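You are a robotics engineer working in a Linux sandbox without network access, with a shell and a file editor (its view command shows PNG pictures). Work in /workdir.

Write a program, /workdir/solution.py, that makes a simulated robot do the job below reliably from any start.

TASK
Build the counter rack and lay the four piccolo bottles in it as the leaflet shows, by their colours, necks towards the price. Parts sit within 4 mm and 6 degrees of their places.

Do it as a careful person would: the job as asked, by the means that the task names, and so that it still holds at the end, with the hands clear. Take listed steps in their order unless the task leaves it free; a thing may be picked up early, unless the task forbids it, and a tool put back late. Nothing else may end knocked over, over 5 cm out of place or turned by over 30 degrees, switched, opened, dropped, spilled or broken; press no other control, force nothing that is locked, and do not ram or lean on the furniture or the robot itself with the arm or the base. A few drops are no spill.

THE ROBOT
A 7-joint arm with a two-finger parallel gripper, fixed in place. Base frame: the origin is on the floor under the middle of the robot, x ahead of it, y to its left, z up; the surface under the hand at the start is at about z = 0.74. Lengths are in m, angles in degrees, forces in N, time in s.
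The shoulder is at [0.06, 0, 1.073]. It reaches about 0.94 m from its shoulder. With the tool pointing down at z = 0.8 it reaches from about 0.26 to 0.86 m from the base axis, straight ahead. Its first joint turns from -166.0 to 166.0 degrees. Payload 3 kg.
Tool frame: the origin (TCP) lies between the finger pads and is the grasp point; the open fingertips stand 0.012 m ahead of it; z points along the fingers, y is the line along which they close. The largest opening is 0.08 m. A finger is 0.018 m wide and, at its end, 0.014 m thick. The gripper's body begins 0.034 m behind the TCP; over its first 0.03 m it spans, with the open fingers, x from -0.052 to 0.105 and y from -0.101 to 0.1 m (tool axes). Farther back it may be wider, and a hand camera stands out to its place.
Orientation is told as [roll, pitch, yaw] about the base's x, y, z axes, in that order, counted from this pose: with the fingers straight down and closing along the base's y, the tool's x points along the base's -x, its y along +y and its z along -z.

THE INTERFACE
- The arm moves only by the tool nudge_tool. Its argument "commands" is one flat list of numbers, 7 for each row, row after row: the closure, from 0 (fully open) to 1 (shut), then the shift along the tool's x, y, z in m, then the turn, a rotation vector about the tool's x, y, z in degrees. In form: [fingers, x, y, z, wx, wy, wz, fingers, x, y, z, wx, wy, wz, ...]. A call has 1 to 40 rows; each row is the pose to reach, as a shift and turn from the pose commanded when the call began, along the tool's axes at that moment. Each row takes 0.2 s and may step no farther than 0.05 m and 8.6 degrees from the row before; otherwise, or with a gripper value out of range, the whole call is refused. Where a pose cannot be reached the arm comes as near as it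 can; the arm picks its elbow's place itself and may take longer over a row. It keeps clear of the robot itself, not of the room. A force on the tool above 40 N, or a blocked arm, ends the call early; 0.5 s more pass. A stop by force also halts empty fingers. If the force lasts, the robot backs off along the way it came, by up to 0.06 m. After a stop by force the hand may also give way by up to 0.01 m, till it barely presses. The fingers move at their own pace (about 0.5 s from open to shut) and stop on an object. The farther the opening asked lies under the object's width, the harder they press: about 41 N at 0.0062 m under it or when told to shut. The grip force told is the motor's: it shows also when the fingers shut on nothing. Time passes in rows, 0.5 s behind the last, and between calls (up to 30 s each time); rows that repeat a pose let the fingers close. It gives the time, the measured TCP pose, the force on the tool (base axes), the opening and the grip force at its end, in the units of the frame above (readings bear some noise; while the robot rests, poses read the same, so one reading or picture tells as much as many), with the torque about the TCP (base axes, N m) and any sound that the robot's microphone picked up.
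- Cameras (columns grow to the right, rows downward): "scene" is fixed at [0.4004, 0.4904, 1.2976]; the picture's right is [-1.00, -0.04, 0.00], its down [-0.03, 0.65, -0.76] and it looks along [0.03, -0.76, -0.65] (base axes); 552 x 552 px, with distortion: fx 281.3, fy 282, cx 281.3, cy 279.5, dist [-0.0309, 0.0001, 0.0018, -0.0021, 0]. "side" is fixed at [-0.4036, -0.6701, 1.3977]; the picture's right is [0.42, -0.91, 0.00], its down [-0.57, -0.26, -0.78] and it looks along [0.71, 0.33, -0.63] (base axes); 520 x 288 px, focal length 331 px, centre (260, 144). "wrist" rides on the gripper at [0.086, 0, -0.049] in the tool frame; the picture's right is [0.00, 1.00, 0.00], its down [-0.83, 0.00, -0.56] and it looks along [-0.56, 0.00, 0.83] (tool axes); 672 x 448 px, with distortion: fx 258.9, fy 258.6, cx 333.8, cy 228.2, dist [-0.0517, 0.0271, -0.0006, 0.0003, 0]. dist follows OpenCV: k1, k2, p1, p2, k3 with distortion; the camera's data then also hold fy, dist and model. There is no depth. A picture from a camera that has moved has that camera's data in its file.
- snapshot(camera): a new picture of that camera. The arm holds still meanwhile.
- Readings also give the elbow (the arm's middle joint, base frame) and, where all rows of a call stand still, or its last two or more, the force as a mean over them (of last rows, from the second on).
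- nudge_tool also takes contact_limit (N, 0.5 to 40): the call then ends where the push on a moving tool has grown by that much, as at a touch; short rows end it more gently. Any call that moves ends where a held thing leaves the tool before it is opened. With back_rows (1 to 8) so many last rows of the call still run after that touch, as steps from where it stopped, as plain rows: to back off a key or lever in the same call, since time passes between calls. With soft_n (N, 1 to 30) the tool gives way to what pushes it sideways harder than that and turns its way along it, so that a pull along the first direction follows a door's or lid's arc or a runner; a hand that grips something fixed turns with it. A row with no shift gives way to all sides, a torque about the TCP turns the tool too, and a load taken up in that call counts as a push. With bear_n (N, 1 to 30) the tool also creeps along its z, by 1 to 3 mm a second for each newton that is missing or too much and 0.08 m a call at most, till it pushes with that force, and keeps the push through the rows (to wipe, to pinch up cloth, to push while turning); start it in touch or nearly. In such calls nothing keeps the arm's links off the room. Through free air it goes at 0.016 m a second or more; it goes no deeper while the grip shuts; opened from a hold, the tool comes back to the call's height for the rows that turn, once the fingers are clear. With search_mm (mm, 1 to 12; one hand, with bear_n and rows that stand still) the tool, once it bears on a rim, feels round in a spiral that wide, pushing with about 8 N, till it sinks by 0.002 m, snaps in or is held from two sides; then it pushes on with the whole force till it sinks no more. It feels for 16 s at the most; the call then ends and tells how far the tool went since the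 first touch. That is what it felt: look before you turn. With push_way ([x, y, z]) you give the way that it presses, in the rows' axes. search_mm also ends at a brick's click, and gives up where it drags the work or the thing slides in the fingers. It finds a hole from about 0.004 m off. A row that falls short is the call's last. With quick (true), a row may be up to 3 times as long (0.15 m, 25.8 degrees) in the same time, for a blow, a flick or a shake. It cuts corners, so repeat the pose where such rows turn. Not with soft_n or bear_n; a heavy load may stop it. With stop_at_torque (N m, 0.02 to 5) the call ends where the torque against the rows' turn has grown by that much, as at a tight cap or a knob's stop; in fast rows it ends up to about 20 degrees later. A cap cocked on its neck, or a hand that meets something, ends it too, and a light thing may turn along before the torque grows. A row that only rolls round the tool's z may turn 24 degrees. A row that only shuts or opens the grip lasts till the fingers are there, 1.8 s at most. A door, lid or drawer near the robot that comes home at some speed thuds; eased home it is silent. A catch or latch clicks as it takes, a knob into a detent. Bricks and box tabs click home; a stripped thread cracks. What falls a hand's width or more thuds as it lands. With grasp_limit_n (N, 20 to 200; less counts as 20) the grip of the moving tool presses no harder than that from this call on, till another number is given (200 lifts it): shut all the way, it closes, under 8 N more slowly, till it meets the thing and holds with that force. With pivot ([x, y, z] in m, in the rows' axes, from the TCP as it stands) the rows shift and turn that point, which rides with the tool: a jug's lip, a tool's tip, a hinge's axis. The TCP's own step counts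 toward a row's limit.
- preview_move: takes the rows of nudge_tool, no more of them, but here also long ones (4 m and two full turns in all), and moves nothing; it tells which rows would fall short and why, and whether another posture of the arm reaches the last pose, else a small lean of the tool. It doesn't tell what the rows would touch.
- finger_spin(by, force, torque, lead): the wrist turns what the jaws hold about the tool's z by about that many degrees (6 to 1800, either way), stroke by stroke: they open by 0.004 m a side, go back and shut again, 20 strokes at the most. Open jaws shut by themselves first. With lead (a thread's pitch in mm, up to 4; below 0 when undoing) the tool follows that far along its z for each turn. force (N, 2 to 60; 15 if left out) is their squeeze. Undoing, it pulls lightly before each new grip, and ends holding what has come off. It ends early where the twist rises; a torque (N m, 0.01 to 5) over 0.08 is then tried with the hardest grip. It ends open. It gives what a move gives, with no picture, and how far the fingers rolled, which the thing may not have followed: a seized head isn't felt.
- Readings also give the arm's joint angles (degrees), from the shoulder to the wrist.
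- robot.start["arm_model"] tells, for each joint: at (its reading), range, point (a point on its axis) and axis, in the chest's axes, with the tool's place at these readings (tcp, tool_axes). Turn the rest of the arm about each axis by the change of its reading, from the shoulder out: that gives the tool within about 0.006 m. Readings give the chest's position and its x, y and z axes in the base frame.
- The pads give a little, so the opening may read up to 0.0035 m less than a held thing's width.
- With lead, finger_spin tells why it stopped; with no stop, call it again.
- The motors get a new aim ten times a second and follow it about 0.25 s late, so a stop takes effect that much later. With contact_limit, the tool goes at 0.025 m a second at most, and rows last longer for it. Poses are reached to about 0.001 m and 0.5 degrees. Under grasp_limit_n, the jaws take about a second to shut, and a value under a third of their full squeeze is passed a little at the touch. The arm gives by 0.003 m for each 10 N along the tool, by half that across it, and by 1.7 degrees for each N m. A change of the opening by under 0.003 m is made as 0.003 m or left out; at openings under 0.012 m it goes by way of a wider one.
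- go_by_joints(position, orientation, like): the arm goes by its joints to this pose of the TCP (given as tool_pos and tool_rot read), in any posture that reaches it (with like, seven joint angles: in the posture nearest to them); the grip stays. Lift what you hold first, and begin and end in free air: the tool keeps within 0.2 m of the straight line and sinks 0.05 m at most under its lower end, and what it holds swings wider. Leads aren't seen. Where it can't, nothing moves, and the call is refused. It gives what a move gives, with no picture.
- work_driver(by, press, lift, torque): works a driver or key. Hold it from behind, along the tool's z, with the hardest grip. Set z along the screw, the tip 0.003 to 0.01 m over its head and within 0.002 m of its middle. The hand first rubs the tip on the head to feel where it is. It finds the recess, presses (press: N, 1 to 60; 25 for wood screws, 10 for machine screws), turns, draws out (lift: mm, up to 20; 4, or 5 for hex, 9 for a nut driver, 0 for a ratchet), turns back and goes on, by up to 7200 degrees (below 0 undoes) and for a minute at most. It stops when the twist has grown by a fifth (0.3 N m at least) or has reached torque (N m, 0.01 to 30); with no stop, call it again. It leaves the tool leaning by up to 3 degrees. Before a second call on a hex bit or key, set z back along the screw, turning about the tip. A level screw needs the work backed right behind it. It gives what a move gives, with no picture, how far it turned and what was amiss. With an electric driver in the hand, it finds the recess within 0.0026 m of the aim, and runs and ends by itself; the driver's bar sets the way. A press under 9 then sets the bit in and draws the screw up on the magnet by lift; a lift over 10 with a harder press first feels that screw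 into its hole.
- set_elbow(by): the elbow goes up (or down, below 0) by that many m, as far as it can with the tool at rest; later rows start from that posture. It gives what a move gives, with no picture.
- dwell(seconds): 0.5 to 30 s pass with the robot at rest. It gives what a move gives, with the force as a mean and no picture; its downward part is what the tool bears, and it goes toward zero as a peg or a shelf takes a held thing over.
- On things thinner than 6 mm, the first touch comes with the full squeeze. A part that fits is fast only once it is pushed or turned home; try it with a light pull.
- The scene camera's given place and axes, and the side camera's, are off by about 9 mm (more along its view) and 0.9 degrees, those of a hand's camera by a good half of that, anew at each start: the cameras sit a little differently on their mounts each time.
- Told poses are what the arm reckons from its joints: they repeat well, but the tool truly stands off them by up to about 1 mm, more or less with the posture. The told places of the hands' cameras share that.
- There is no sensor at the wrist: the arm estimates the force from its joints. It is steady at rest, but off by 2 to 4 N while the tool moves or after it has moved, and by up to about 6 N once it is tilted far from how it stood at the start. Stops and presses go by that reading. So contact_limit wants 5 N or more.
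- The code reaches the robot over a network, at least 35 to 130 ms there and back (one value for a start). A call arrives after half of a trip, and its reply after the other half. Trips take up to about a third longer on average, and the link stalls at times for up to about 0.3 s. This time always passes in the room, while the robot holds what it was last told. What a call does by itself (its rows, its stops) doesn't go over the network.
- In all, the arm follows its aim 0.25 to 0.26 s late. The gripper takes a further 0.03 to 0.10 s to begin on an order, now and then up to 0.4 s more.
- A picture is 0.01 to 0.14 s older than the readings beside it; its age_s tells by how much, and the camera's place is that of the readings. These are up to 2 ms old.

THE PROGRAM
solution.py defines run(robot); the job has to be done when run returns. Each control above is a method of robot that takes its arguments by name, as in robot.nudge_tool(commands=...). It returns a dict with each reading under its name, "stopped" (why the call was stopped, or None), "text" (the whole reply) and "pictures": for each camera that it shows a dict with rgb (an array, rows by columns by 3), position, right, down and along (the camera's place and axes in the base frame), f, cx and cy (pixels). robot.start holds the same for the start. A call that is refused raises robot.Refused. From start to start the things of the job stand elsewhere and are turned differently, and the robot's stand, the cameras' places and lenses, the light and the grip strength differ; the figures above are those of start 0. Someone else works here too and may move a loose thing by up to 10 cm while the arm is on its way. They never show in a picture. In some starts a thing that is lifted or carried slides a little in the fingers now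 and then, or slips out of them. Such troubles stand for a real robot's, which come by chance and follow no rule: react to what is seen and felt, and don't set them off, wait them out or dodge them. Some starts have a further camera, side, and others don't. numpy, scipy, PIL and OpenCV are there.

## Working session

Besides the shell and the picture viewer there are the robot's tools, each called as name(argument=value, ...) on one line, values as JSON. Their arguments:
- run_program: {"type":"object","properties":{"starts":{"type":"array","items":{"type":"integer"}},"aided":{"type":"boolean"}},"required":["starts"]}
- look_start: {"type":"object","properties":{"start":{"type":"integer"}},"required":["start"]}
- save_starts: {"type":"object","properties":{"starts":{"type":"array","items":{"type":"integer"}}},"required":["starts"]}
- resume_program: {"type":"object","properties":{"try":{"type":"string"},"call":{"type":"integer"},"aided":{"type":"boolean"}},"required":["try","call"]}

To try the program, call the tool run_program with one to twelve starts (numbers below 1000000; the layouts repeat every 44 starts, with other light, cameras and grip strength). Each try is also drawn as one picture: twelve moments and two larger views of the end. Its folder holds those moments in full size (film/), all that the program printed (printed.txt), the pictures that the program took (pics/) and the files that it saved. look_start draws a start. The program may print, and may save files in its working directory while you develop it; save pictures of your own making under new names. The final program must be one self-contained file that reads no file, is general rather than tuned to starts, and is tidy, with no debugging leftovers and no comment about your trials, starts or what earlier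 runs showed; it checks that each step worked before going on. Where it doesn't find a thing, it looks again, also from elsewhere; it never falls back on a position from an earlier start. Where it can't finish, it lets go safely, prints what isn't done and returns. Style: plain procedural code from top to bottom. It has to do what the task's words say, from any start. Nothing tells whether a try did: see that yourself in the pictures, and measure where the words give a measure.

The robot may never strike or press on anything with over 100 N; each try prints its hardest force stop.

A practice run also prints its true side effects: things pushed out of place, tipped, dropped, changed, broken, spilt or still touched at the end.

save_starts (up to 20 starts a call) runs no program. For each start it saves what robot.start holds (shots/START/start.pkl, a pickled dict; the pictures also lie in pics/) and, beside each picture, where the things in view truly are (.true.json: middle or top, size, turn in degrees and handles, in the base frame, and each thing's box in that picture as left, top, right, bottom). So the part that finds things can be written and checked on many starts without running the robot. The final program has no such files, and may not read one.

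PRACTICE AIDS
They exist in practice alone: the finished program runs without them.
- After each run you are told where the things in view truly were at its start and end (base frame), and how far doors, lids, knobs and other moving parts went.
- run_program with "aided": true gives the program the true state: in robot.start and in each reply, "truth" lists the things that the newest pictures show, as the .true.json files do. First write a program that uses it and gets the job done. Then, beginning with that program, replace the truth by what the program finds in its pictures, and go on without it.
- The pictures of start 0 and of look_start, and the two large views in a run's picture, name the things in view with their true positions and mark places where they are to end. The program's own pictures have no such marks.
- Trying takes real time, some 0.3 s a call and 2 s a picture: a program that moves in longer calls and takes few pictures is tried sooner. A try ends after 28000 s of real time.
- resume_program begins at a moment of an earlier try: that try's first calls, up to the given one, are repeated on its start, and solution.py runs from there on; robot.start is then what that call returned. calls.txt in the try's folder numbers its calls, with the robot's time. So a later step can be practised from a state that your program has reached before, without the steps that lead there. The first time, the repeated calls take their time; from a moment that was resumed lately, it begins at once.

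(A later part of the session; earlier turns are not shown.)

run_program(starts=[504,505,506,507,508,509,510,511,512,513,514,515])

```text
start 504: the program ran to its end; ended at 417 s after 303 calls; force stops 0; side effects: none; picture: runs/074_start504/film.png
truly, at the start (base frame, m): rack plinth middle [0.347, 0.368, 0.767], turned -35.0 degrees; rack post middle [0.587, 0.282, 0.798], turned -35.0 degrees; rack post middle [0.636, 0.247, 0.798], turned -35.0 degrees; rack post middle [0.685, 0.213, 0.798], turned -35.0 degrees; rack post middle [0.734, 0.178, 0.798], turned -35.0 degrees; low cradle rail middle [0.619, 0.198, 0.762], turned 151.0 degrees; tall cradle rail middle [0.57, 0.085, 0.768], turned 151.0 degrees; piccolo bottle middle [0.108, 0.584, 0.775], turned 54.0 degrees; piccolo bottle middle [0.064, 0.525, 0.775], turned 54.0 degrees; piccolo bottle middle [0.151, 0.644, 0.775], turned 54.0 degrees; piccolo bottle middle [0.195, 0.704, 0.775], turned 54.0 degrees; parts board middle [0.13, 0.612, 0.747], turned -36.0 degrees; leaflet middle [0.616, 0.604, 0.873], turned -41.0 degrees
truly, at the end (base frame, m): rack plinth middle [0.348, 0.368, 0.767], turned -35.0 degrees; rack post middle [0.462, 0.358, 0.807], turned -68.0 degrees; rack post middle [0.397, 0.265, 0.807], turned -3.0 degrees; rack post middle [0.298, 0.473, 0.807], turned 60.0 degrees; rack post middle [0.233, 0.379, 0.807], turned 5.0 degrees; low cradle rail middle [0.38, 0.415, 0.849], turned -35.0 degrees; tall cradle rail middle [0.315, 0.322, 0.855], turned -35.0 degrees; piccolo bottle middle [0.316, 0.394, 0.796], turned -35.0 degrees; piccolo bottle middle [0.382, 0.348, 0.796], turned -35.0 degrees; piccolo bottle middle [0.317, 0.395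, 0.876], turned -35.0 degrees; piccolo bottle middle [0.382, 0.348, 0.876], turned -35.0 degrees; leaflet middle [0.616, 0.604, 0.873], turned -41.0 degrees; parts board middle [0.603, 0.148, 0.754], turned -35.0 degrees

start 505: the program ran to its end; ended at 411 s after 298 calls; force stops 0; side effects: none; picture: runs/074_start505/film.png
truly, at the start (base frame, m): rack plinth middle [0.511, 0.382, 0.767], turned 52.0 degrees; rack post middle [0.722, 0.285, 0.798], turned -46.0 degrees; rack post middle [0.764, 0.242, 0.798], turned -46.0 degrees; rack post middle [0.806, 0.199, 0.798], turned -46.0 degrees; rack post middle [0.848, 0.156, 0.798], turned -46.0 degrees; low cradle rail middle [0.707, 0.182, 0.762], turned -71.0 degrees; tall cradle rail middle [0.656, 0.095, 0.768], turned -46.0 degrees; piccolo bottle middle [0.242, 0.62, 0.775], turned 47.0 degrees; piccolo bottle middle [0.192, 0.565, 0.775], turned 47.0 degrees; piccolo bottle middle [0.293, 0.674, 0.775], turned 47.0 degrees; piccolo bottle middle [0.343, 0.728, 0.775], turned 47.0 degrees
truly, at the end (base frame, m): rack plinth middle [0.511, 0.382, 0.767], turned 52.0 degrees; rack post middle [0.617, 0.426, 0.807], turned -31.0 degrees; rack post middle [0.495, 0.268, 0.807], turned -42.0 degrees; rack post middle [0.528, 0.496, 0.807], turned -7.0 degrees; rack post middle [0.406, 0.337, 0.807], turned -26.0 degrees; low cradle rail middle [0.466, 0.416, 0.849], turned -128.0 degrees; tall cradle rail middle [0.556, 0.347, 0.855], turned 52.0 degrees; piccolo bottle middle [0.484, 0.352, 0.796], turned 52.0 degrees; piccolo bottle middle [0.533, 0.415, 0.796], turned 52.0 degrees; piccolo bottle middle [0.484, 0.352, 0.876], turned 52.0 degrees; piccolo bottle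 middle [0.532, 0.416, 0.876], turned 52.0 degrees; leaflet middle [0.788, 0.558, 0.873], turned -52.0 degrees; parts board middle [0.713, 0.151, 0.754], turned -46.0 degrees

start 506: the program ran to its end; ended at 437 s after 298 calls; force stops 0; side effects: none; picture: runs/074_start506/film.png
truly, at the start (base frame, m): rack plinth middle [0.391, -0.307, 0.767], turned -169.0 degrees; rack post middle [0.27, -0.519, 0.798], turned -134.0 degrees; rack post middle [0.228, -0.561, 0.798], turned -134.0 degrees; rack post middle [0.186, -0.604, 0.798], turned -134.0 degrees; rack post middle [0.144, -0.647, 0.798], turned -134.0 degrees; low cradle rail middle [0.181, -0.538, 0.762], turned -139.0 degrees; tall cradle rail middle [0.079, -0.457, 0.768], turned -134.0 degrees; piccolo bottle middle [0.578, -0.054, 0.775], turned -46.0 degrees; piccolo bottle middle [0.527, -0.001, 0.775], turned -46.0 degrees; piccolo bottle middle [0.629, -0.108, 0.775], turned -46.0 degrees; piccolo bottle middle [0.68, -0.162, 0.775], turned -46.0 degrees; leaflet middle [0.531, -0.565, 0.873], turned -141.0 degrees; parts board middle [0.601, -0.082, 0.747], turned -136.0 degrees; parts board middle [0.136, -0.513, 0.754], turned -134.0 degrees
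truly, at the end (base frame, m): rack plinth middle [0.391, -0.307, 0.767], turned -169.0 degrees; rack post middle [0.5, -0.344, 0.807], turned -86.0 degrees; rack post middle [0.478, -0.232, 0.807], turned -80.0 degrees; rack post middle [0.303, -0.381, 0.807], turned -75.0 degrees; rack post middle [0.282, -0.27, 0.807], turned -101.0 degrees; low cradle rail middle [0.401, -0.363, 0.849], turned 11.0 degrees; tall cradle rail middle [0.38, -0.252, 0.855], turned 11.0 degrees; piccolo bottle middle [0.352, -0.319, 0.876], turned -169.0 degrees; piccolo bottle middle [0.43, -0.303, 0.876], turned -169.0 degrees; piccolo bottle middle [0.352, -0.318, 0.796], turned -169.0 degrees; piccolo bottle middle [0.43, -0.303, 0.796], turned -169.0 degrees; leaflet middle [0.531, -0.565, 0.873], turned -141.0 degrees; parts board middle [0.136, -0.513, 0.754], turned -134.0 degrees

start 507: the program ran to its end; ended at 488 s after 319 calls; force stops 0; side effects: none; picture: runs/074_start507/film.png
truly, at the start (base frame, m): rack plinth middle [0.393, 0.432, 0.767], turned -115.0 degrees; rack post middle [0.625, 0.329, 0.798], turned -47.0 degrees; rack post middle [0.666, 0.285, 0.798], turned -47.0 degrees; rack post middle [0.707, 0.241, 0.798], turned -47.0 degrees; rack post middle [0.747, 0.197, 0.798], turned -47.0 degrees; low cradle rail middle [0.62, 0.202, 0.762], turned -47.0 degrees; tall cradle rail middle [0.554, 0.14, 0.768], turned -47.0 degrees; piccolo bottle middle [0.129, 0.65, 0.775], turned 45.0 degrees; piccolo bottle middle [0.076, 0.597, 0.775], turned 45.0 degrees; piccolo bottle middle [0.181, 0.702, 0.775], turned 45.0 degrees; piccolo bottle middle [0.234, 0.754, 0.775], turned 45.0 degrees; parts board middle [0.155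, 0.673, 0.747], turned -45.0 degrees
truly, at the end (base frame, m): rack plinth middle [0.393, 0.432, 0.767], turned -115.0 degrees; rack post middle [0.487, 0.5, 0.807], turned 3.0 degrees; rack post middle [0.383, 0.547, 0.807], turned 8.0 degrees; rack post middle [0.3, 0.365, 0.807], turned -17.0 degrees; rack post middle [0.403, 0.318, 0.807], turned -12.0 degrees; low cradle rail middle [0.445, 0.409, 0.849], turned 65.0 degrees; tall cradle rail middle [0.341, 0.457, 0.855], turned 65.0 degrees; piccolo bottle middle [0.414, 0.467, 0.796], turned -115.0 degrees; piccolo bottle middle [0.38, 0.394, 0.796], turned -115.0 degrees; piccolo bottle middle [0.414, 0.467, 0.876], turned -115.0 degrees; piccolo bottle middle [0.381, 0.395, 0.876], turned -115.0 degrees; leaflet middle [0.628, 0.664, 0.873], turned -37.0 degrees; parts board middle [0.613, 0.195, 0.754], turned -47.0 degrees

start 508: the program ran to its end; ended at 423 s after 296 calls; force stops 0; side effects: none; picture: runs/074_start508/film.png
truly, at the start (base frame, m): rack plinth middle [0.392, 0.413, 0.767], turned -4.0 degrees; rack post middle [0.665, 0.262, 0.798], turned -41.0 degrees; rack post middle [0.71, 0.222, 0.798], turned -41.0 degrees; rack post middle [0.756, 0.183, 0.798], turned -41.0 degrees; rack post middle [0.801, 0.144, 0.798], turned -41.0 degrees; low cradle rail middle [0.674, 0.135, 0.762], turned -41.0 degrees; tall cradle rail middle [0.615, 0.067, 0.768], turned -41.0 degrees; piccolo bottle middle [0.156, 0.62, 0.775], turned 50.0 degrees; piccolo bottle middle [0.109, 0.564, 0.775], turned 50.0 degrees; piccolo bottle middle [0.204, 0.677, 0.775], turned 50.0 degrees; piccolo bottle middle [0.251, 0.734, 0.775], turned 50.0 degrees; parts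 board middle [0.181, 0.646, 0.747], turned -40.0 degrees; leaflet middle [0.704, 0.553, 0.873], turned -48.0 degrees
truly, at the end (base frame, m): rack plinth middle [0.392, 0.413, 0.767], turned -4.0 degrees; rack post middle [0.495, 0.464, 0.807], turned -38.0 degrees; rack post middle [0.296, 0.477, 0.807], turned -49.0 degrees; rack post middle [0.488, 0.35, 0.807], turned 1.0 degrees; rack post middle [0.289, 0.363, 0.807], turned 5.0 degrees; low cradle rail middle [0.396, 0.47, 0.849], turned -4.0 degrees; tall cradle rail middle [0.389, 0.357, 0.855], turned -4.0 degrees; piccolo bottle middle [0.433, 0.414, 0.876], turned -4.0 degrees; piccolo bottle middle [0.353, 0.421, 0.876], turned -4.0 degrees; piccolo bottle middle [0.432, 0.414, 0.796], turned -4.0 degrees; piccolo bottle middle [0.352, 0.419, 0.796], turned -4.0 degrees; leaflet middle [0.704, 0.553, 0.873], turned -48.0 degrees

start 509: the program ran to its end; ended at 532 s after 329 calls; force stops 0; side effects: none; picture: runs/074_start509/film.png
truly, at the start (base frame, m): rack plinth middle [0.399, 0.349, 0.767], turned 138.0 degrees; rack post middle [0.653, 0.251, 0.798], turned -52.0 degrees; rack post middle [0.69, 0.204, 0.798], turned -52.0 degrees; rack post middle [0.727, 0.156, 0.798], turned -52.0 degrees; rack post middle [0.764, 0.109, 0.798], turned -52.0 degrees; low cradle rail middle [0.638, 0.124, 0.762], turned -52.0 degrees; tall cradle rail middle [0.595, 0.086, 0.768], turned -43.0 degrees; piccolo bottle middle [0.148, 0.535, 0.775], turned 41.0 degrees; piccolo bottle middle [0.093, 0.486, 0.775], turned 41.0 degrees; piccolo bottle middle [0.204, 0.583, 0.775], turned 41.0 degrees; piccolo bottle middle [0.26, 0.632, 0.775], turned 41.0 degrees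; leaflet middle [0.682, 0.534, 0.873], turned -53.0 degrees; parts board middle [0.177, 0.556, 0.747], turned -49.0 degrees
truly, at the end (base frame, m): rack plinth middle [0.399, 0.349, 0.767], turned 138.0 degrees; rack post middle [0.512, 0.325, 0.807], turned -11.0 degrees; rack post middle [0.363, 0.458, 0.807], turned 8.0 degrees; rack post middle [0.287, 0.373, 0.807], turned 44.0 degrees; rack post middle [0.436, 0.24, 0.807], turned -72.0 degrees; low cradle rail middle [0.362, 0.307, 0.849], turned 138.0 degrees; tall cradle rail middle [0.438, 0.392, 0.855], turned 138.0 degrees; piccolo bottle middle [0.368, 0.373, 0.876], turned 138.0 degrees; piccolo bottle middle [0.427, 0.32, 0.876], turned 138.0 degrees; piccolo bottle middle [0.367, 0.373, 0.796], turned 138.0 degrees; piccolo bottle middle [0.427, 0.32, 0.796], turned 138.0 degrees; leaflet middle [0.682, 0.534, 0.873], turned -53.0 degrees; parts board middle [0.63, 0.118, 0.754], turned -52.0 degrees

start 510: the program ran to its end; ended at 441 s after 300 calls; force stops 0; side effects: none; picture: runs/074_start510/film.png
truly, at the start (base frame, m): rack plinth middle [0.438, 0.448, 0.767], turned 87.0 degrees; rack post middle [0.674, 0.361, 0.798], turned -47.0 degrees; rack post middle [0.715, 0.317, 0.798], turned -47.0 degrees; rack post middle [0.756, 0.274, 0.798], turned -47.0 degrees; rack post middle [0.797, 0.23, 0.798], turned -47.0 degrees; low cradle rail middle [0.67, 0.234, 0.762], turned -47.0 degrees; tall cradle rail middle [0.604, 0.172, 0.768], turned -47.0 degrees; piccolo bottle middle [0.156, 0.691, 0.775], turned 41.0 degrees; piccolo bottle middle [0.1, 0.642, 0.775], turned 41.0 degrees; piccolo bottle middle [0.211, 0.74, 0.775], turned 41.0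 degrees; piccolo bottle middle [0.267, 0.788, 0.775], turned 41.0 degrees; parts board middle [0.184, 0.713, 0.747], turned -49.0 degrees
truly, at the end (base frame, m): rack plinth middle [0.438, 0.448, 0.767], turned 87.0 degrees; rack post middle [0.501, 0.545, 0.807], turned -36.0 degrees; rack post middle [0.489, 0.345, 0.807], turned -31.0 degrees; rack post middle [0.388, 0.552, 0.807], turned 18.0 degrees; rack post middle [0.375, 0.353, 0.807], turned -23.0 degrees; low cradle rail middle [0.382, 0.452, 0.849], turned 87.0 degrees; tall cradle rail middle [0.496, 0.446, 0.855], turned 87.0 degrees; piccolo bottle middle [0.432, 0.409, 0.796], turned 87.0 degrees; piccolo bottle middle [0.438, 0.489, 0.796], turned 87.0 degrees; piccolo bottle middle [0.431, 0.409, 0.876], turned 87.0 degrees; piccolo bottle middle [0.438, 0.489, 0.876], turned 87.0 degrees; leaflet middle [0.695, 0.619, 0.873], turned -42.0 degrees; parts board middle [0.662, 0.227, 0.754], turned -47.0 degrees

start 511: the program ran to its end; ended at 575 s after 327 calls; force stops 0; side effects: none; picture: runs/074_start511/film.png
truly, at the start (base frame, m): rack plinth middle [0.392, 0.397, 0.767], turned -102.0 degrees; rack post middle [0.626, 0.29, 0.798], turned -44.0 degrees; rack post middle [0.669, 0.249, 0.798], turned -44.0 degrees; rack post middle [0.713, 0.207, 0.798], turned -44.0 degrees; rack post middle [0.756, 0.166, 0.798], turned -44.0 degrees; low cradle rail middle [0.629, 0.163, 0.762], turned -44.0 degrees; tall cradle rail middle [0.567, 0.098, 0.768], turned -44.0 degrees; piccolo bottle middle [0.168, 0.61, 0.775], turned 37.0 degrees; piccolo bottle middle [0.109, 0.565, 0.775], turned 37.0 degrees; piccolo bottle middle [0.227, 0.655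, 0.775], turned 37.0 degrees; piccolo bottle middle [0.286, 0.699, 0.775], turned 37.0 degrees; parts board middle [0.622, 0.156, 0.754], turned -44.0 degrees
truly, at the end (base frame, m): rack plinth middle [0.392, 0.397, 0.767], turned -102.0 degrees; rack post middle [0.468, 0.483, 0.807], turned 7.0 degrees; rack post middle [0.315, 0.312, 0.807], turned 139.0 degrees; rack post middle [0.426, 0.287, 0.807], turned -29.0 degrees; rack post middle [0.358, 0.507, 0.807], turned 6.0 degrees; low cradle rail middle [0.447, 0.385, 0.849], turned 78.0 degrees; tall cradle rail middle [0.337, 0.409, 0.855], turned 78.0 degrees; piccolo bottle middle [0.387, 0.357, 0.876], turned -102.0 degrees; piccolo bottle middle [0.387, 0.357, 0.796], turned -102.0 degrees; piccolo bottle middle [0.405, 0.435, 0.876], turned -102.0 degrees; piccolo bottle middle [0.404, 0.435, 0.796], turned -102.0 degrees; leaflet middle [0.687, 0.618, 0.873], turned -36.0 degrees; parts board middle [0.622, 0.156, 0.754], turned -44.0 degrees

start 512: the program ran to its end; ended at 446 s after 308 calls; force stops 0; side effects: none; picture: runs/074_start512/film.png
truly, at the start (base frame, m): rack plinth middle [0.616, 0.072, 0.767], turned 145.0 degrees; rack post middle [0.701, -0.16, 0.798], turned -85.0 degrees; rack post middle [0.706, -0.219, 0.798], turned -85.0 degrees; rack post middle [0.711, -0.279, 0.798], turned -85.0 degrees; rack post middle [0.715, -0.339, 0.798], turned -85.0 degrees; low cradle rail middle [0.618, -0.257, 0.762], turned -85.0 degrees; tall cradle rail middle [0.507, -0.289, 0.768], turned -105.0 degrees; piccolo bottle middle [0.604, 0.408, 0.775], turned -1.0 degrees; piccolo bottle middle [0.53, 0.409, 0.775], turned -1.0 degrees; piccolo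 bottle middle [0.678, 0.406, 0.775], turned -1.0 degrees; piccolo bottle middle [0.752, 0.405, 0.775], turned -1.0 degrees; parts board middle [0.609, -0.257, 0.754], turned -85.0 degrees
truly, at the end (base frame, m): rack plinth middle [0.616, 0.072, 0.767], turned 145.0 degrees; rack post middle [0.665, -0.032, 0.807], turned -91.0 degrees; rack post middle [0.731, 0.061, 0.807], turned -57.0 degrees; rack post middle [0.567, 0.177, 0.807], turned -38.0 degrees; rack post middle [0.502, 0.083, 0.807], turned -79.0 degrees; low cradle rail middle [0.584, 0.026, 0.849], turned -35.0 degrees; tall cradle rail middle [0.65, 0.119, 0.855], turned -35.0 degrees; piccolo bottle middle [0.646, 0.045, 0.796], turned 145.0 degrees; piccolo bottle middle [0.582, 0.093, 0.796], turned 145.0 degrees; piccolo bottle middle [0.648, 0.047, 0.876], turned 145.0 degrees; piccolo bottle middle [0.581, 0.092, 0.876], turned 145.0 degrees; leaflet middle [0.963, 0.017, 0.873], turned -100.0 degrees; parts board middle [0.608, -0.257, 0.754], turned -85.0 degrees

start 513: the program ran to its end; ended at 527 s after 321 calls; force stops 0; side effects: none; picture: runs/074_start513/film.png
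truly, at the start (base frame, m): rack plinth middle [0.483, 0.04, 0.767], turned -164.0 degrees; rack post middle [0.593, -0.206, 0.798], turned -99.0 degrees; rack post middle [0.584, -0.265, 0.798], turned -99.0 degrees; rack post middle [0.575, -0.325, 0.798], turned -99.0 degrees; rack post middle [0.566, -0.384, 0.798], turned -99.0 degrees; low cradle rail middle [0.491, -0.281, 0.762], turned -99.0 degrees; tall cradle rail middle [0.393, -0.25, 0.768], turned -93.0 degrees; piccolo bottle middle [0.443, 0.425, 0.775], turned -5.0 degrees; piccolo bottle middle [0.369, 0.431, 0.775], turned -5.0 degrees; piccolo bottle middle [0.516, 0.419, 0.775], turned -5.0 degrees; piccolo bottle middle [0.59, 0.413, 0.775], turned -5.0 degrees; parts board middle [0.481, -0.279, 0.754], turned -99.0 degrees
truly, at the end (base frame, m): rack plinth middle [0.483, 0.04, 0.767], turned -164.0 degrees; rack post middle [0.596, 0.013, 0.807], turned -46.0 degrees; rack post middle [0.563, 0.123, 0.807], turned -40.0 degrees; rack post middle [0.403, -0.042, 0.807], turned -66.0 degrees; rack post middle [0.372, 0.067, 0.807], turned -61.0 degrees; low cradle rail middle [0.499, -0.014, 0.849], turned 16.0 degrees; tall cradle rail middle [0.468, 0.095, 0.855], turned 16.0 degrees; piccolo bottle middle [0.446, 0.026, 0.876], turned -164.0 degrees; piccolo bottle middle [0.523, 0.049, 0.876], turned -164.0 degrees; piccolo bottle middle [0.446, 0.026, 0.796], turned -164.0 degrees; piccolo bottle middle [0.523, 0.047, 0.796], turned -164.0 degrees; leaflet middle [0.797, 0.11, 0.873], turned -91.0 degrees; parts board middle [0.481, -0.279, 0.754], turned -99.0 degrees

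start 514: the program ran to its end; ended at 490 s after 321 calls; force stops 0; side effects: none; picture: runs/074_start514/film.png
truly, at the start (base frame, m): rack plinth middle [0.384, 0.375, 0.767], turned -146.0 degrees; rack post middle [0.625, 0.271, 0.798], turned -50.0 degrees; rack post middle [0.663, 0.225, 0.798], turned -50.0 degrees; rack post middle [0.702, 0.179, 0.798], turned -50.0 degrees; rack post middle [0.741, 0.133, 0.798], turned -50.0 degrees; low cradle rail middle [0.614, 0.144, 0.762], turned -50.0 degrees; tall cradle rail middle [0.545, 0.086, 0.768], turned -50.0 degrees; piccolo bottle middle [0.125, 0.545, 0.775], turned 49.0 degrees; piccolo bottle middle [0.077, 0.489, 0.775], turned 49.0 degrees; piccolo bottle middle [0.174, 0.601, 0.775], turned 49.0 degrees; piccolo bottle middle [0.222, 0.657, 0.775], turned 49.0 degrees; parts board middle [0.606, 0.138, 0.754], turned -50.0 degrees
truly, at the end (base frame, m): rack plinth middle [0.384, 0.375, 0.767], turned -146.0 degrees; rack post middle [0.435, 0.478, 0.807], turned 4.0 degrees; rack post middle [0.498, 0.383, 0.807], turned -52.0 degrees; rack post middle [0.269, 0.367, 0.807], turned -1.0 degrees; rack post middle [0.333, 0.272, 0.807], turned -13.0 degrees; low cradle rail middle [0.416, 0.328, 0.849], turned 34.0 degrees; tall cradle rail middle [0.352, 0.423, 0.855], turned 34.0 degrees; piccolo bottle middle [0.419, 0.395, 0.796], turned -146.0 degrees; piccolo bottle middle [0.353, 0.35, 0.796], turned -146.0 degrees; piccolo bottle middle [0.419, 0.396, 0.876], turned -146.0 degrees; piccolo bottle middle [0.353, 0.351, 0.876], turned -146.0 degrees; leaflet middle [0.56, 0.656, 0.873], turned -37.0 degrees; parts board middle [0.606, 0.138, 0.754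], turned -50.0 degrees

start 515: the program ran to its end; ended at 429 s after 310 calls; force stops 0; side effects: none; picture: runs/074_start515/film.png
truly, at the start (base frame, m): rack plinth middle [0.418, 0.331, 0.767], turned 61.0 degrees; rack post middle [0.635, 0.269, 0.798], turned -46.0 degrees; rack post middle [0.677, 0.226, 0.798], turned -46.0 degrees; rack post middle [0.719, 0.183, 0.798], turned -46.0 degrees; rack post middle [0.761, 0.14, 0.798], turned -46.0 degrees; low cradle rail middle [0.522, 0.053, 0.762], turned -43.0 degrees; tall cradle rail middle [0.569, 0.078, 0.768], turned -46.0 degrees; piccolo bottle middle [0.192, 0.505, 0.775], turned 53.0 degrees; piccolo bottle middle [0.147, 0.446, 0.775], turned 53.0 degrees; piccolo bottle middle [0.237, 0.564, 0.775], turned 53.0 degrees; piccolo bottle middle [0.281, 0.623, 0.775], turned 53.0 degrees; parts board middle [0.215, 0.532, 0.747], turned -37.0 degrees; leaflet middle [0.604, 0.627, 0.873], turned -38.0 degrees
truly, at the end (base frame, m): rack plinth middle [0.418, 0.331, 0.767], turned 61.0 degrees; rack post middle [0.517, 0.389, 0.807], turned -10.0 degrees; rack post middle [0.418, 0.446, 0.807], turned -5.0 degrees; rack post middle [0.419, 0.216, 0.807], turned -31.0 degrees; rack post middle [0.32, 0.272, 0.807], turned -12.0 degrees; low cradle rail middle [0.369, 0.359, 0.849], turned 60.0 degrees; tall cradle rail middle [0.468, 0.303, 0.855], turned 61.0 degrees; piccolo bottle middle [0.396, 0.297, 0.796], turned 61.0 degrees; piccolo bottle middle [0.435, 0.367, 0.796], turned 61.0 degrees; piccolo bottle middle [0.395, 0.298, 0.876], turned 61.0 degrees; piccolo bottle middle [0.435, 0.367, 0.876], turned 61.0 degrees; parts board middle [0.627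, 0.135, 0.754], turned -46.0 degrees; leaflet middle [0.604, 0.627, 0.873], turned -38.0 degrees
```

```bash
cd /workdir && export OMP_NUM_THREADS=1 && python tmp/ev.py <<'EOF'
504 348 368 -35 462 358 397 265 298 473 233 379 380 415 315 322 316 394 382 348 317 395 382 348
505 511 382 52 617 426 495 268 528 496 406 337 466 416 556 347 484 352 533 415 484 352 532 416
506 391 -307 -169 500 -344 478 -232 303 -381 282 -270 401 -363 380 -252 352 -319 430 -303 352 -318 430 -303
507 393 432 -115 487 500 383 547 300 365 403 318 445 409 341 457 414 467 380 394 414 467 381 395
508 392 413 -4 495 464 296 477 488 350 289 363 396 470 389 357 433 414 353 421 432 414 352 419
509 399 349 138 512 325 363 458 287 373 436 240 362 307 438 392 368 373 427 320 367 373 427 320
510 438 448 87 501 545 489 345 388 552 375 353 382 452 496 446 432 409 438 489 431 409 438 489
511 392 397 -102 468 483 315 312 426 287 358 507 447 385 337 409 387 357 387 357 405 435 404 435
512 616 72 145 665 -32 731 61 567 177 502 83 584 26 650 119 646 45 582 93 648 47 581 92
513 483 40 -164 596 13 563 123 403 -42 372 67 499 -14 468 95 446 26 523 49 446 26 523 47
514 384 375 -146 435 478 498 383 269 367 333 272 416 328 352 423 419 395 353 350 419 396 353 351
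515 418 331 61 517 389 418 446 419 216 320 272 369 359 468 303 396 297 435 367 395 298 435 367
EOF
python tmp/ends.py tmp/ends74.png runs/074_start*; cat runs/074_start*/printed.txt; for d in runs/074_start*; do echo -n "$(ls $d/pics/*wrist.png | wc -l) "; done
```

```text
504 max 1.5 [0.9 1.1 1.2 0.5 0.8 0.8 1.5 1.1 0.9 1.1]
505 max 2.0 [0.6 0.7 0.4 2.  1.1 0.1 1.2 1.1 1.2 0.5]
506 max 1.3 [0.1 0.3 1.3 0.1 0.9 1.  0.7 1.1 0.7 1.1]
507 max 1.6 [1.5 0.7 1.  0.9 1.1 1.  0.6 0.3 0.6 1.6]
508 max 1.4 [1.3 0.3 0.9 0.7 0.1 1.3 0.8 1.4 0.3 0.9]
509 max 1.4 [0.8 0.3 0.7 0.9 1.2 1.1 1.4 1.2 0.5 1.2]
510 max 2.1 [0.9 0.7 2.  2.1 1.4 1.5 0.7 2.1 1.2 2.1]
511 max 1.1 [0.5 1.1 1.  1.  0.8 0.8 0.6 0.6 0.8 0.4]
512 max 2.0 [0.2 0.5 1.  0.7 1.  1.3 0.9 1.7 2.  0.3]
513 max 1.9 [1.2 0.8 0.5 0.9 0.8 0.7 0.9 1.9 0.9 0.5]
514 max 2.0 [0.2 1.  0.7 0.2 0.3 0.8 1.  0.7 2.  1.7]
515 max 1.9 [1.9 1.4 0.4 0.9 0.9 0.4 1.3 1.4 0.1 1.4]
71 71 71 74 70 75 71 80 70 79 76 72 
```

View /workdir/tmp/ends74.png

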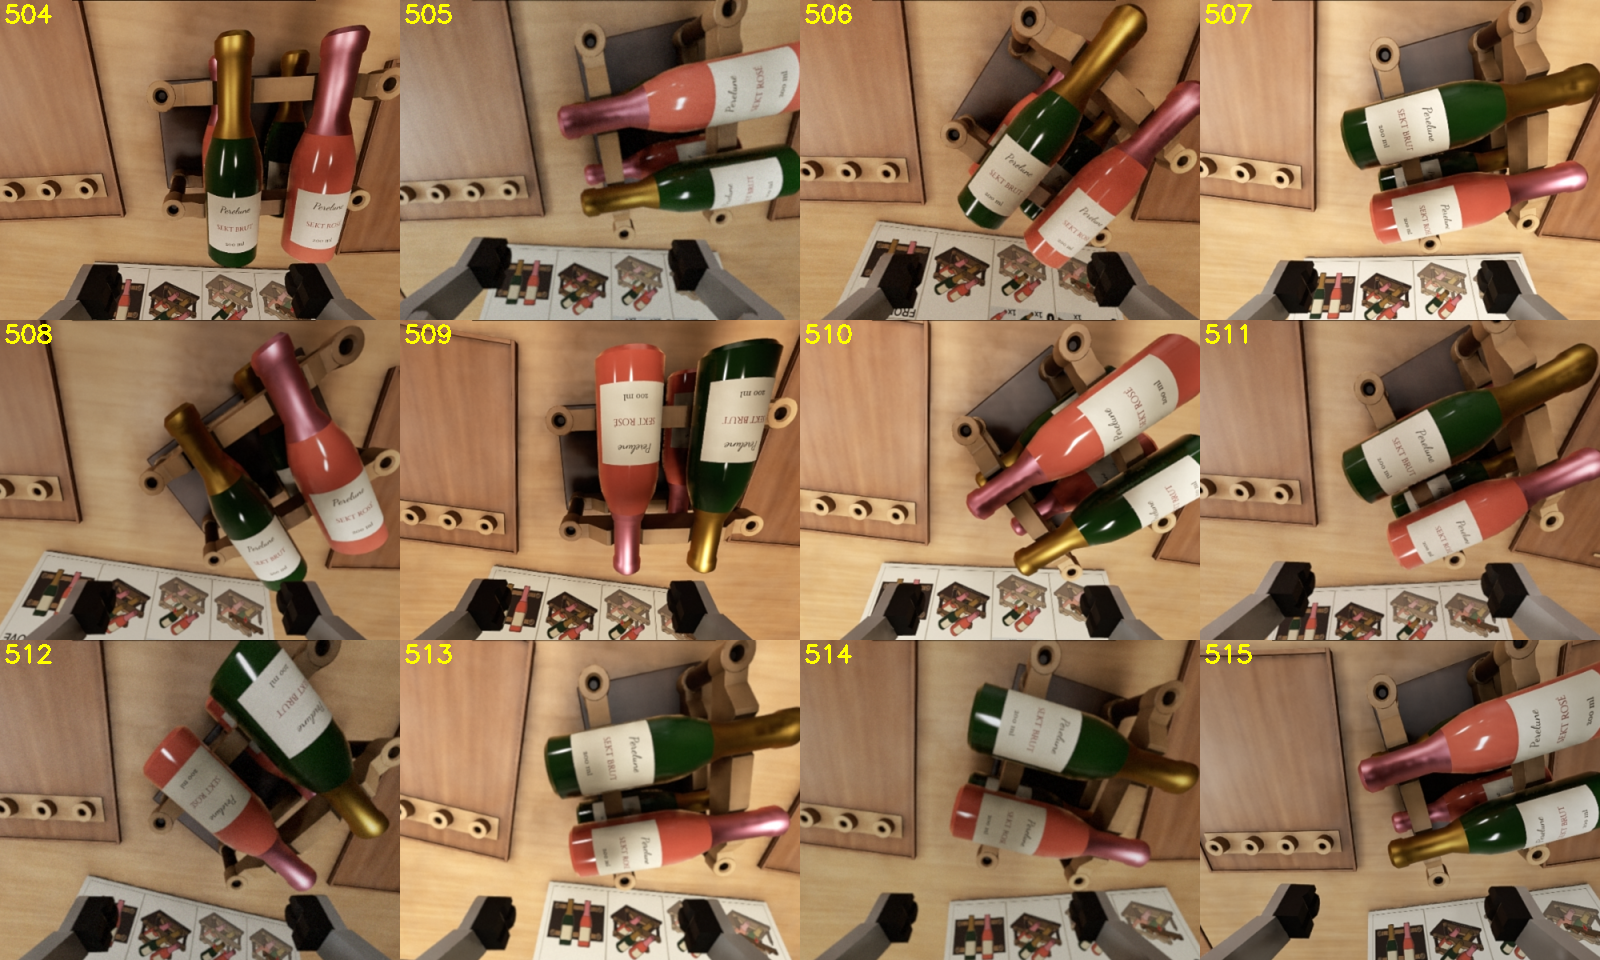

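```bash
cd /workdir && export OMP_NUM_THREADS=1 && python - <<'EOF'
# list the snapshots per run with the hand's camera height and gap in calls, to find where the routine was left
import glob,json
for s in (507,509,511,513,514,515):
    d=f'runs/074_start{s}'; fs=sorted(glob.glob(d+'/pics/*wrist.json'))
    print(s,[(i,round(json.load(open(f))['position'][2],2)) for i,f in enumerate(fs) if json.load(open(f))['position'][2]>1.03 and i>5])
EOF
```

```text
507 [(6, 1.16), (7, 1.16), (38, 1.06), (39, 1.06), (40, 1.16), (72, 1.06), (73, 1.06)]
509 [(6, 1.16), (7, 1.16), (48, 1.16), (73, 1.06), (74, 1.06)]
511 [(6, 1.16), (7, 1.16), (29, 1.06), (30, 1.06), (31, 1.16), (32, 1.16), (33, 1.16), (34, 1.16), (35, 1.16), (78, 1.06), (79, 1.06)]
513 [(6, 1.04), (7, 1.16), (8, 1.16), (9, 1.16), (10, 1.16), (11, 1.16), (42, 1.06), (43, 1.06), (44, 1.16), (77, 1.05), (78, 1.06)]
514 [(6, 1.16), (7, 1.16), (8, 1.16), (47, 1.05), (48, 1.06), (49, 1.16), (74, 1.06), (75, 1.05)]
515 [(6, 1.16), (7, 1.16), (8, 1.16), (70, 1.06), (71, 1.06)]
```

```bash
cd /workdir && export OMP_NUM_THREADS=1 && python tmp/mont.py tmp/a1.png runs/074_start507 35 44 && python tmp/mont.py tmp/a2.png runs/074_start509 44 53 && python tmp/mont.py tmp/a3.png runs/074_start511 25 34 && python tmp/mont.py tmp/a4.png runs/074_start513 39 48 && python tmp/mont.py tmp/a5.png runs/074_start514 44 53 && python -c "
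import cv2,numpy as np
cv2.imwrite('tmp/m74.png',np.vstack([cv2.imread(f'tmp/a{i}.png') for i in range(1,6)]))"
```

```text
(no output)
```

View /workdir/tmp/m74.png

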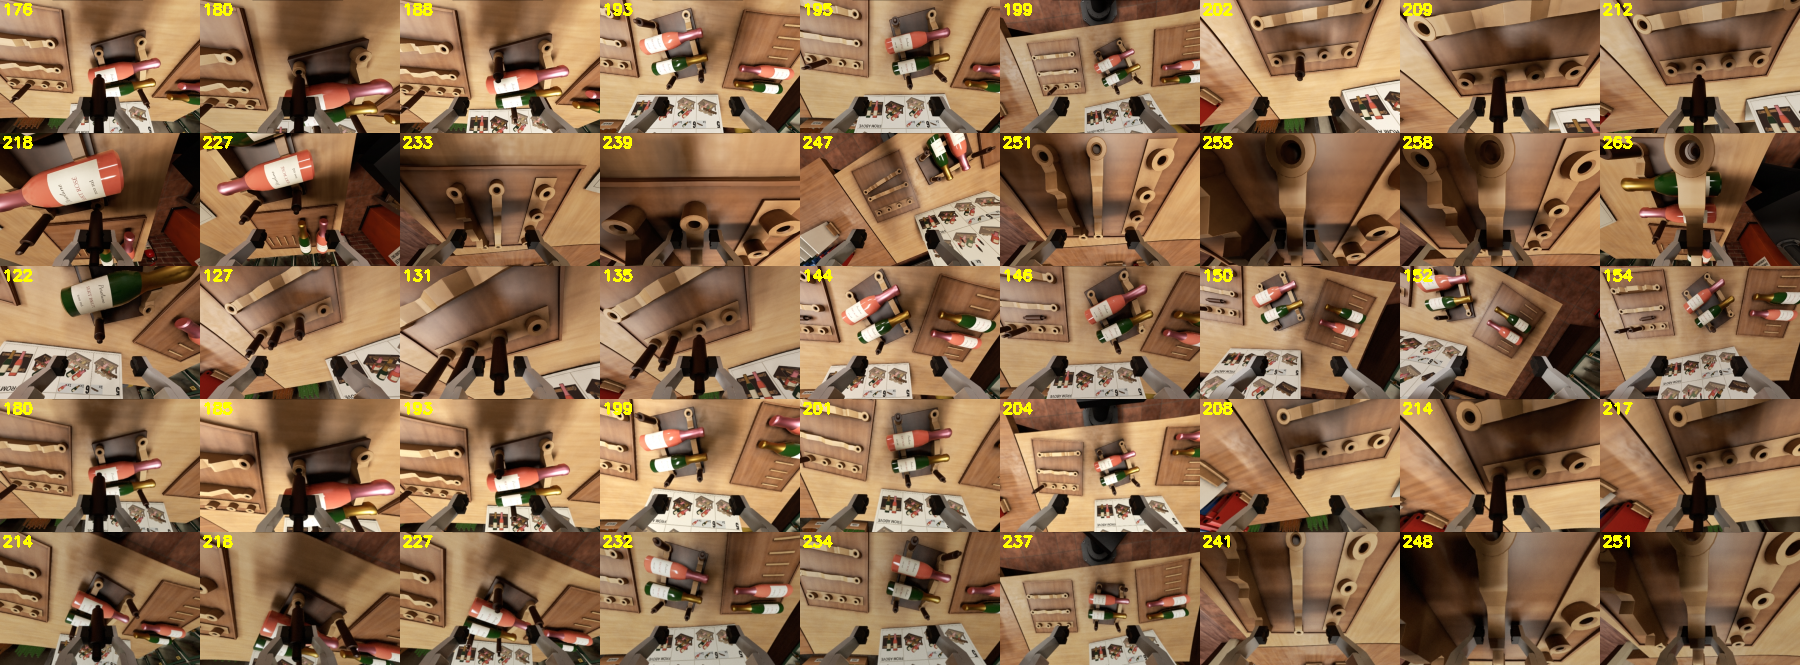

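```bash
cd /workdir && python - <<'EOF'
import ast,re,collections
s=open('solution.py').read(); t=ast.parse(s)
loads=collections.Counter(n.id for n in ast.walk(t) if isinstance(n,ast.Name) and isinstance(n.ctx,ast.Load))
for n in t.body:
    names=[n.name] if isinstance(n,ast.FunctionDef) else [x.id for x in ast.walk(n) if isinstance(x,ast.Name) and isinstance(x.ctx,ast.Store)] if isinstance(n,ast.Assign) else [(a.asname or a.name) for a in n.names] if isinstance(n,(ast.Import,ast.ImportFrom)) else []
    for k in names:
        if not loads[k]: print('unused global',k)
    if isinstance(n,ast.FunctionDef):
        st={x.id for x in ast.walk(n) if isinstance(x,ast.Name) and isinstance(x.ctx,ast.Store)}|{a.arg for a in n.args.args}
        ld={x.id for x in ast.walk(n) if isinstance(x,ast.Name) and isinstance(x.ctx,ast.Load)}
        if st-ld-{'_'}: print(n.name,st-ld)
print([l for l in s.split('\n') if '#' in l and not l.startswith('# ---')])
EOF
sed -n '/^def park(/,/^def place/p;/^def best_plan/,/^def build/p' solution.py
```

```text
unused global run
['# What is known of the robot and the table; run() sets it up.', 'DARK, GREEN, PINK = 8, 9, 10  # the colour layers of feature_maps', "# Small shifts and turns, in units of a pose's spread, over which a fit searches.", "# The leaflet's steps in their order, in the plinth's frame: its price is on the side towards -y.", '# For each step, the later steps whose parts lie on top of its part.', '# How a part may lie, as (height over the table, roll, turn after which it looks the same); first as it is laid out.', "# The share of a part's outline that a picture bears out when it is in plain view.", '# How far a pose may be off before a fit, along and about x, y and z.', '# How much wider than the part the fingers open: as a rule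, and where room is short.', "    # With the neck towards the camera, a bottle's place along its axis shows best.", '    state.opening = OPEN                # the opening that the fingers are told to keep', '    state.mount = np.zeros(6)           # how far the hand camera is off its told place', '    state.rack = None                   # the plinth with all that sits on it', '    state.placed = {}                   # kind and pose on the plinth, by the number of the step', '    state.held = None                   # the part in the hand, with its pose there', '    state.loose = []                    # the parts that are still to be fitted', '    state.holders = np.zeros((0, 3))    # points on the holders that the posts come in', '    state.emptied = []                  # poses of posts in the holders that they have been taken from', '    state.lanes = []                    # places for a rail on the board that the parts come on', '    state.refuted = []                  # sightings that a closer look did not bear out', '    state.failed = []                   # grasps that did not work', '    state.balked = False                # whether a part has had to be put back unseated']
def park(plan):
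    """Stands the held post in a holder, or lays it in a notch of a loose rail if that is still where it was."""
    state.balked = False
    goal = plan.rail.pose @ plan.seat if plan.rail else plan.seat
    if travel(shifted(goal @ np.linalg.inv(state.held.pose), UP * 0.04)) and holding():
        view = look()
        if not plan.rail:
            measure_hold(view)
            state.held.home = plan.part.pose = goal
        elif merit(found := locate(view, plan.rail)) > -0.15:
            plan.rail.pose = found.pose
            state.held.home = plan.part.pose = found.pose @ plan.seat
    if holding():
        put_back()
        state.loose.append(plan.part)


def place(number):
def best_plan(parts, numbers, brush):
    options = plans(parts, numbers, brush)
    options += [option for part in parts if part.kind == "post" for option in parkings(part, brush) + standings(part, brush)]
    return min(options, key=lambda option: option.cost, default=None)


def build():
```

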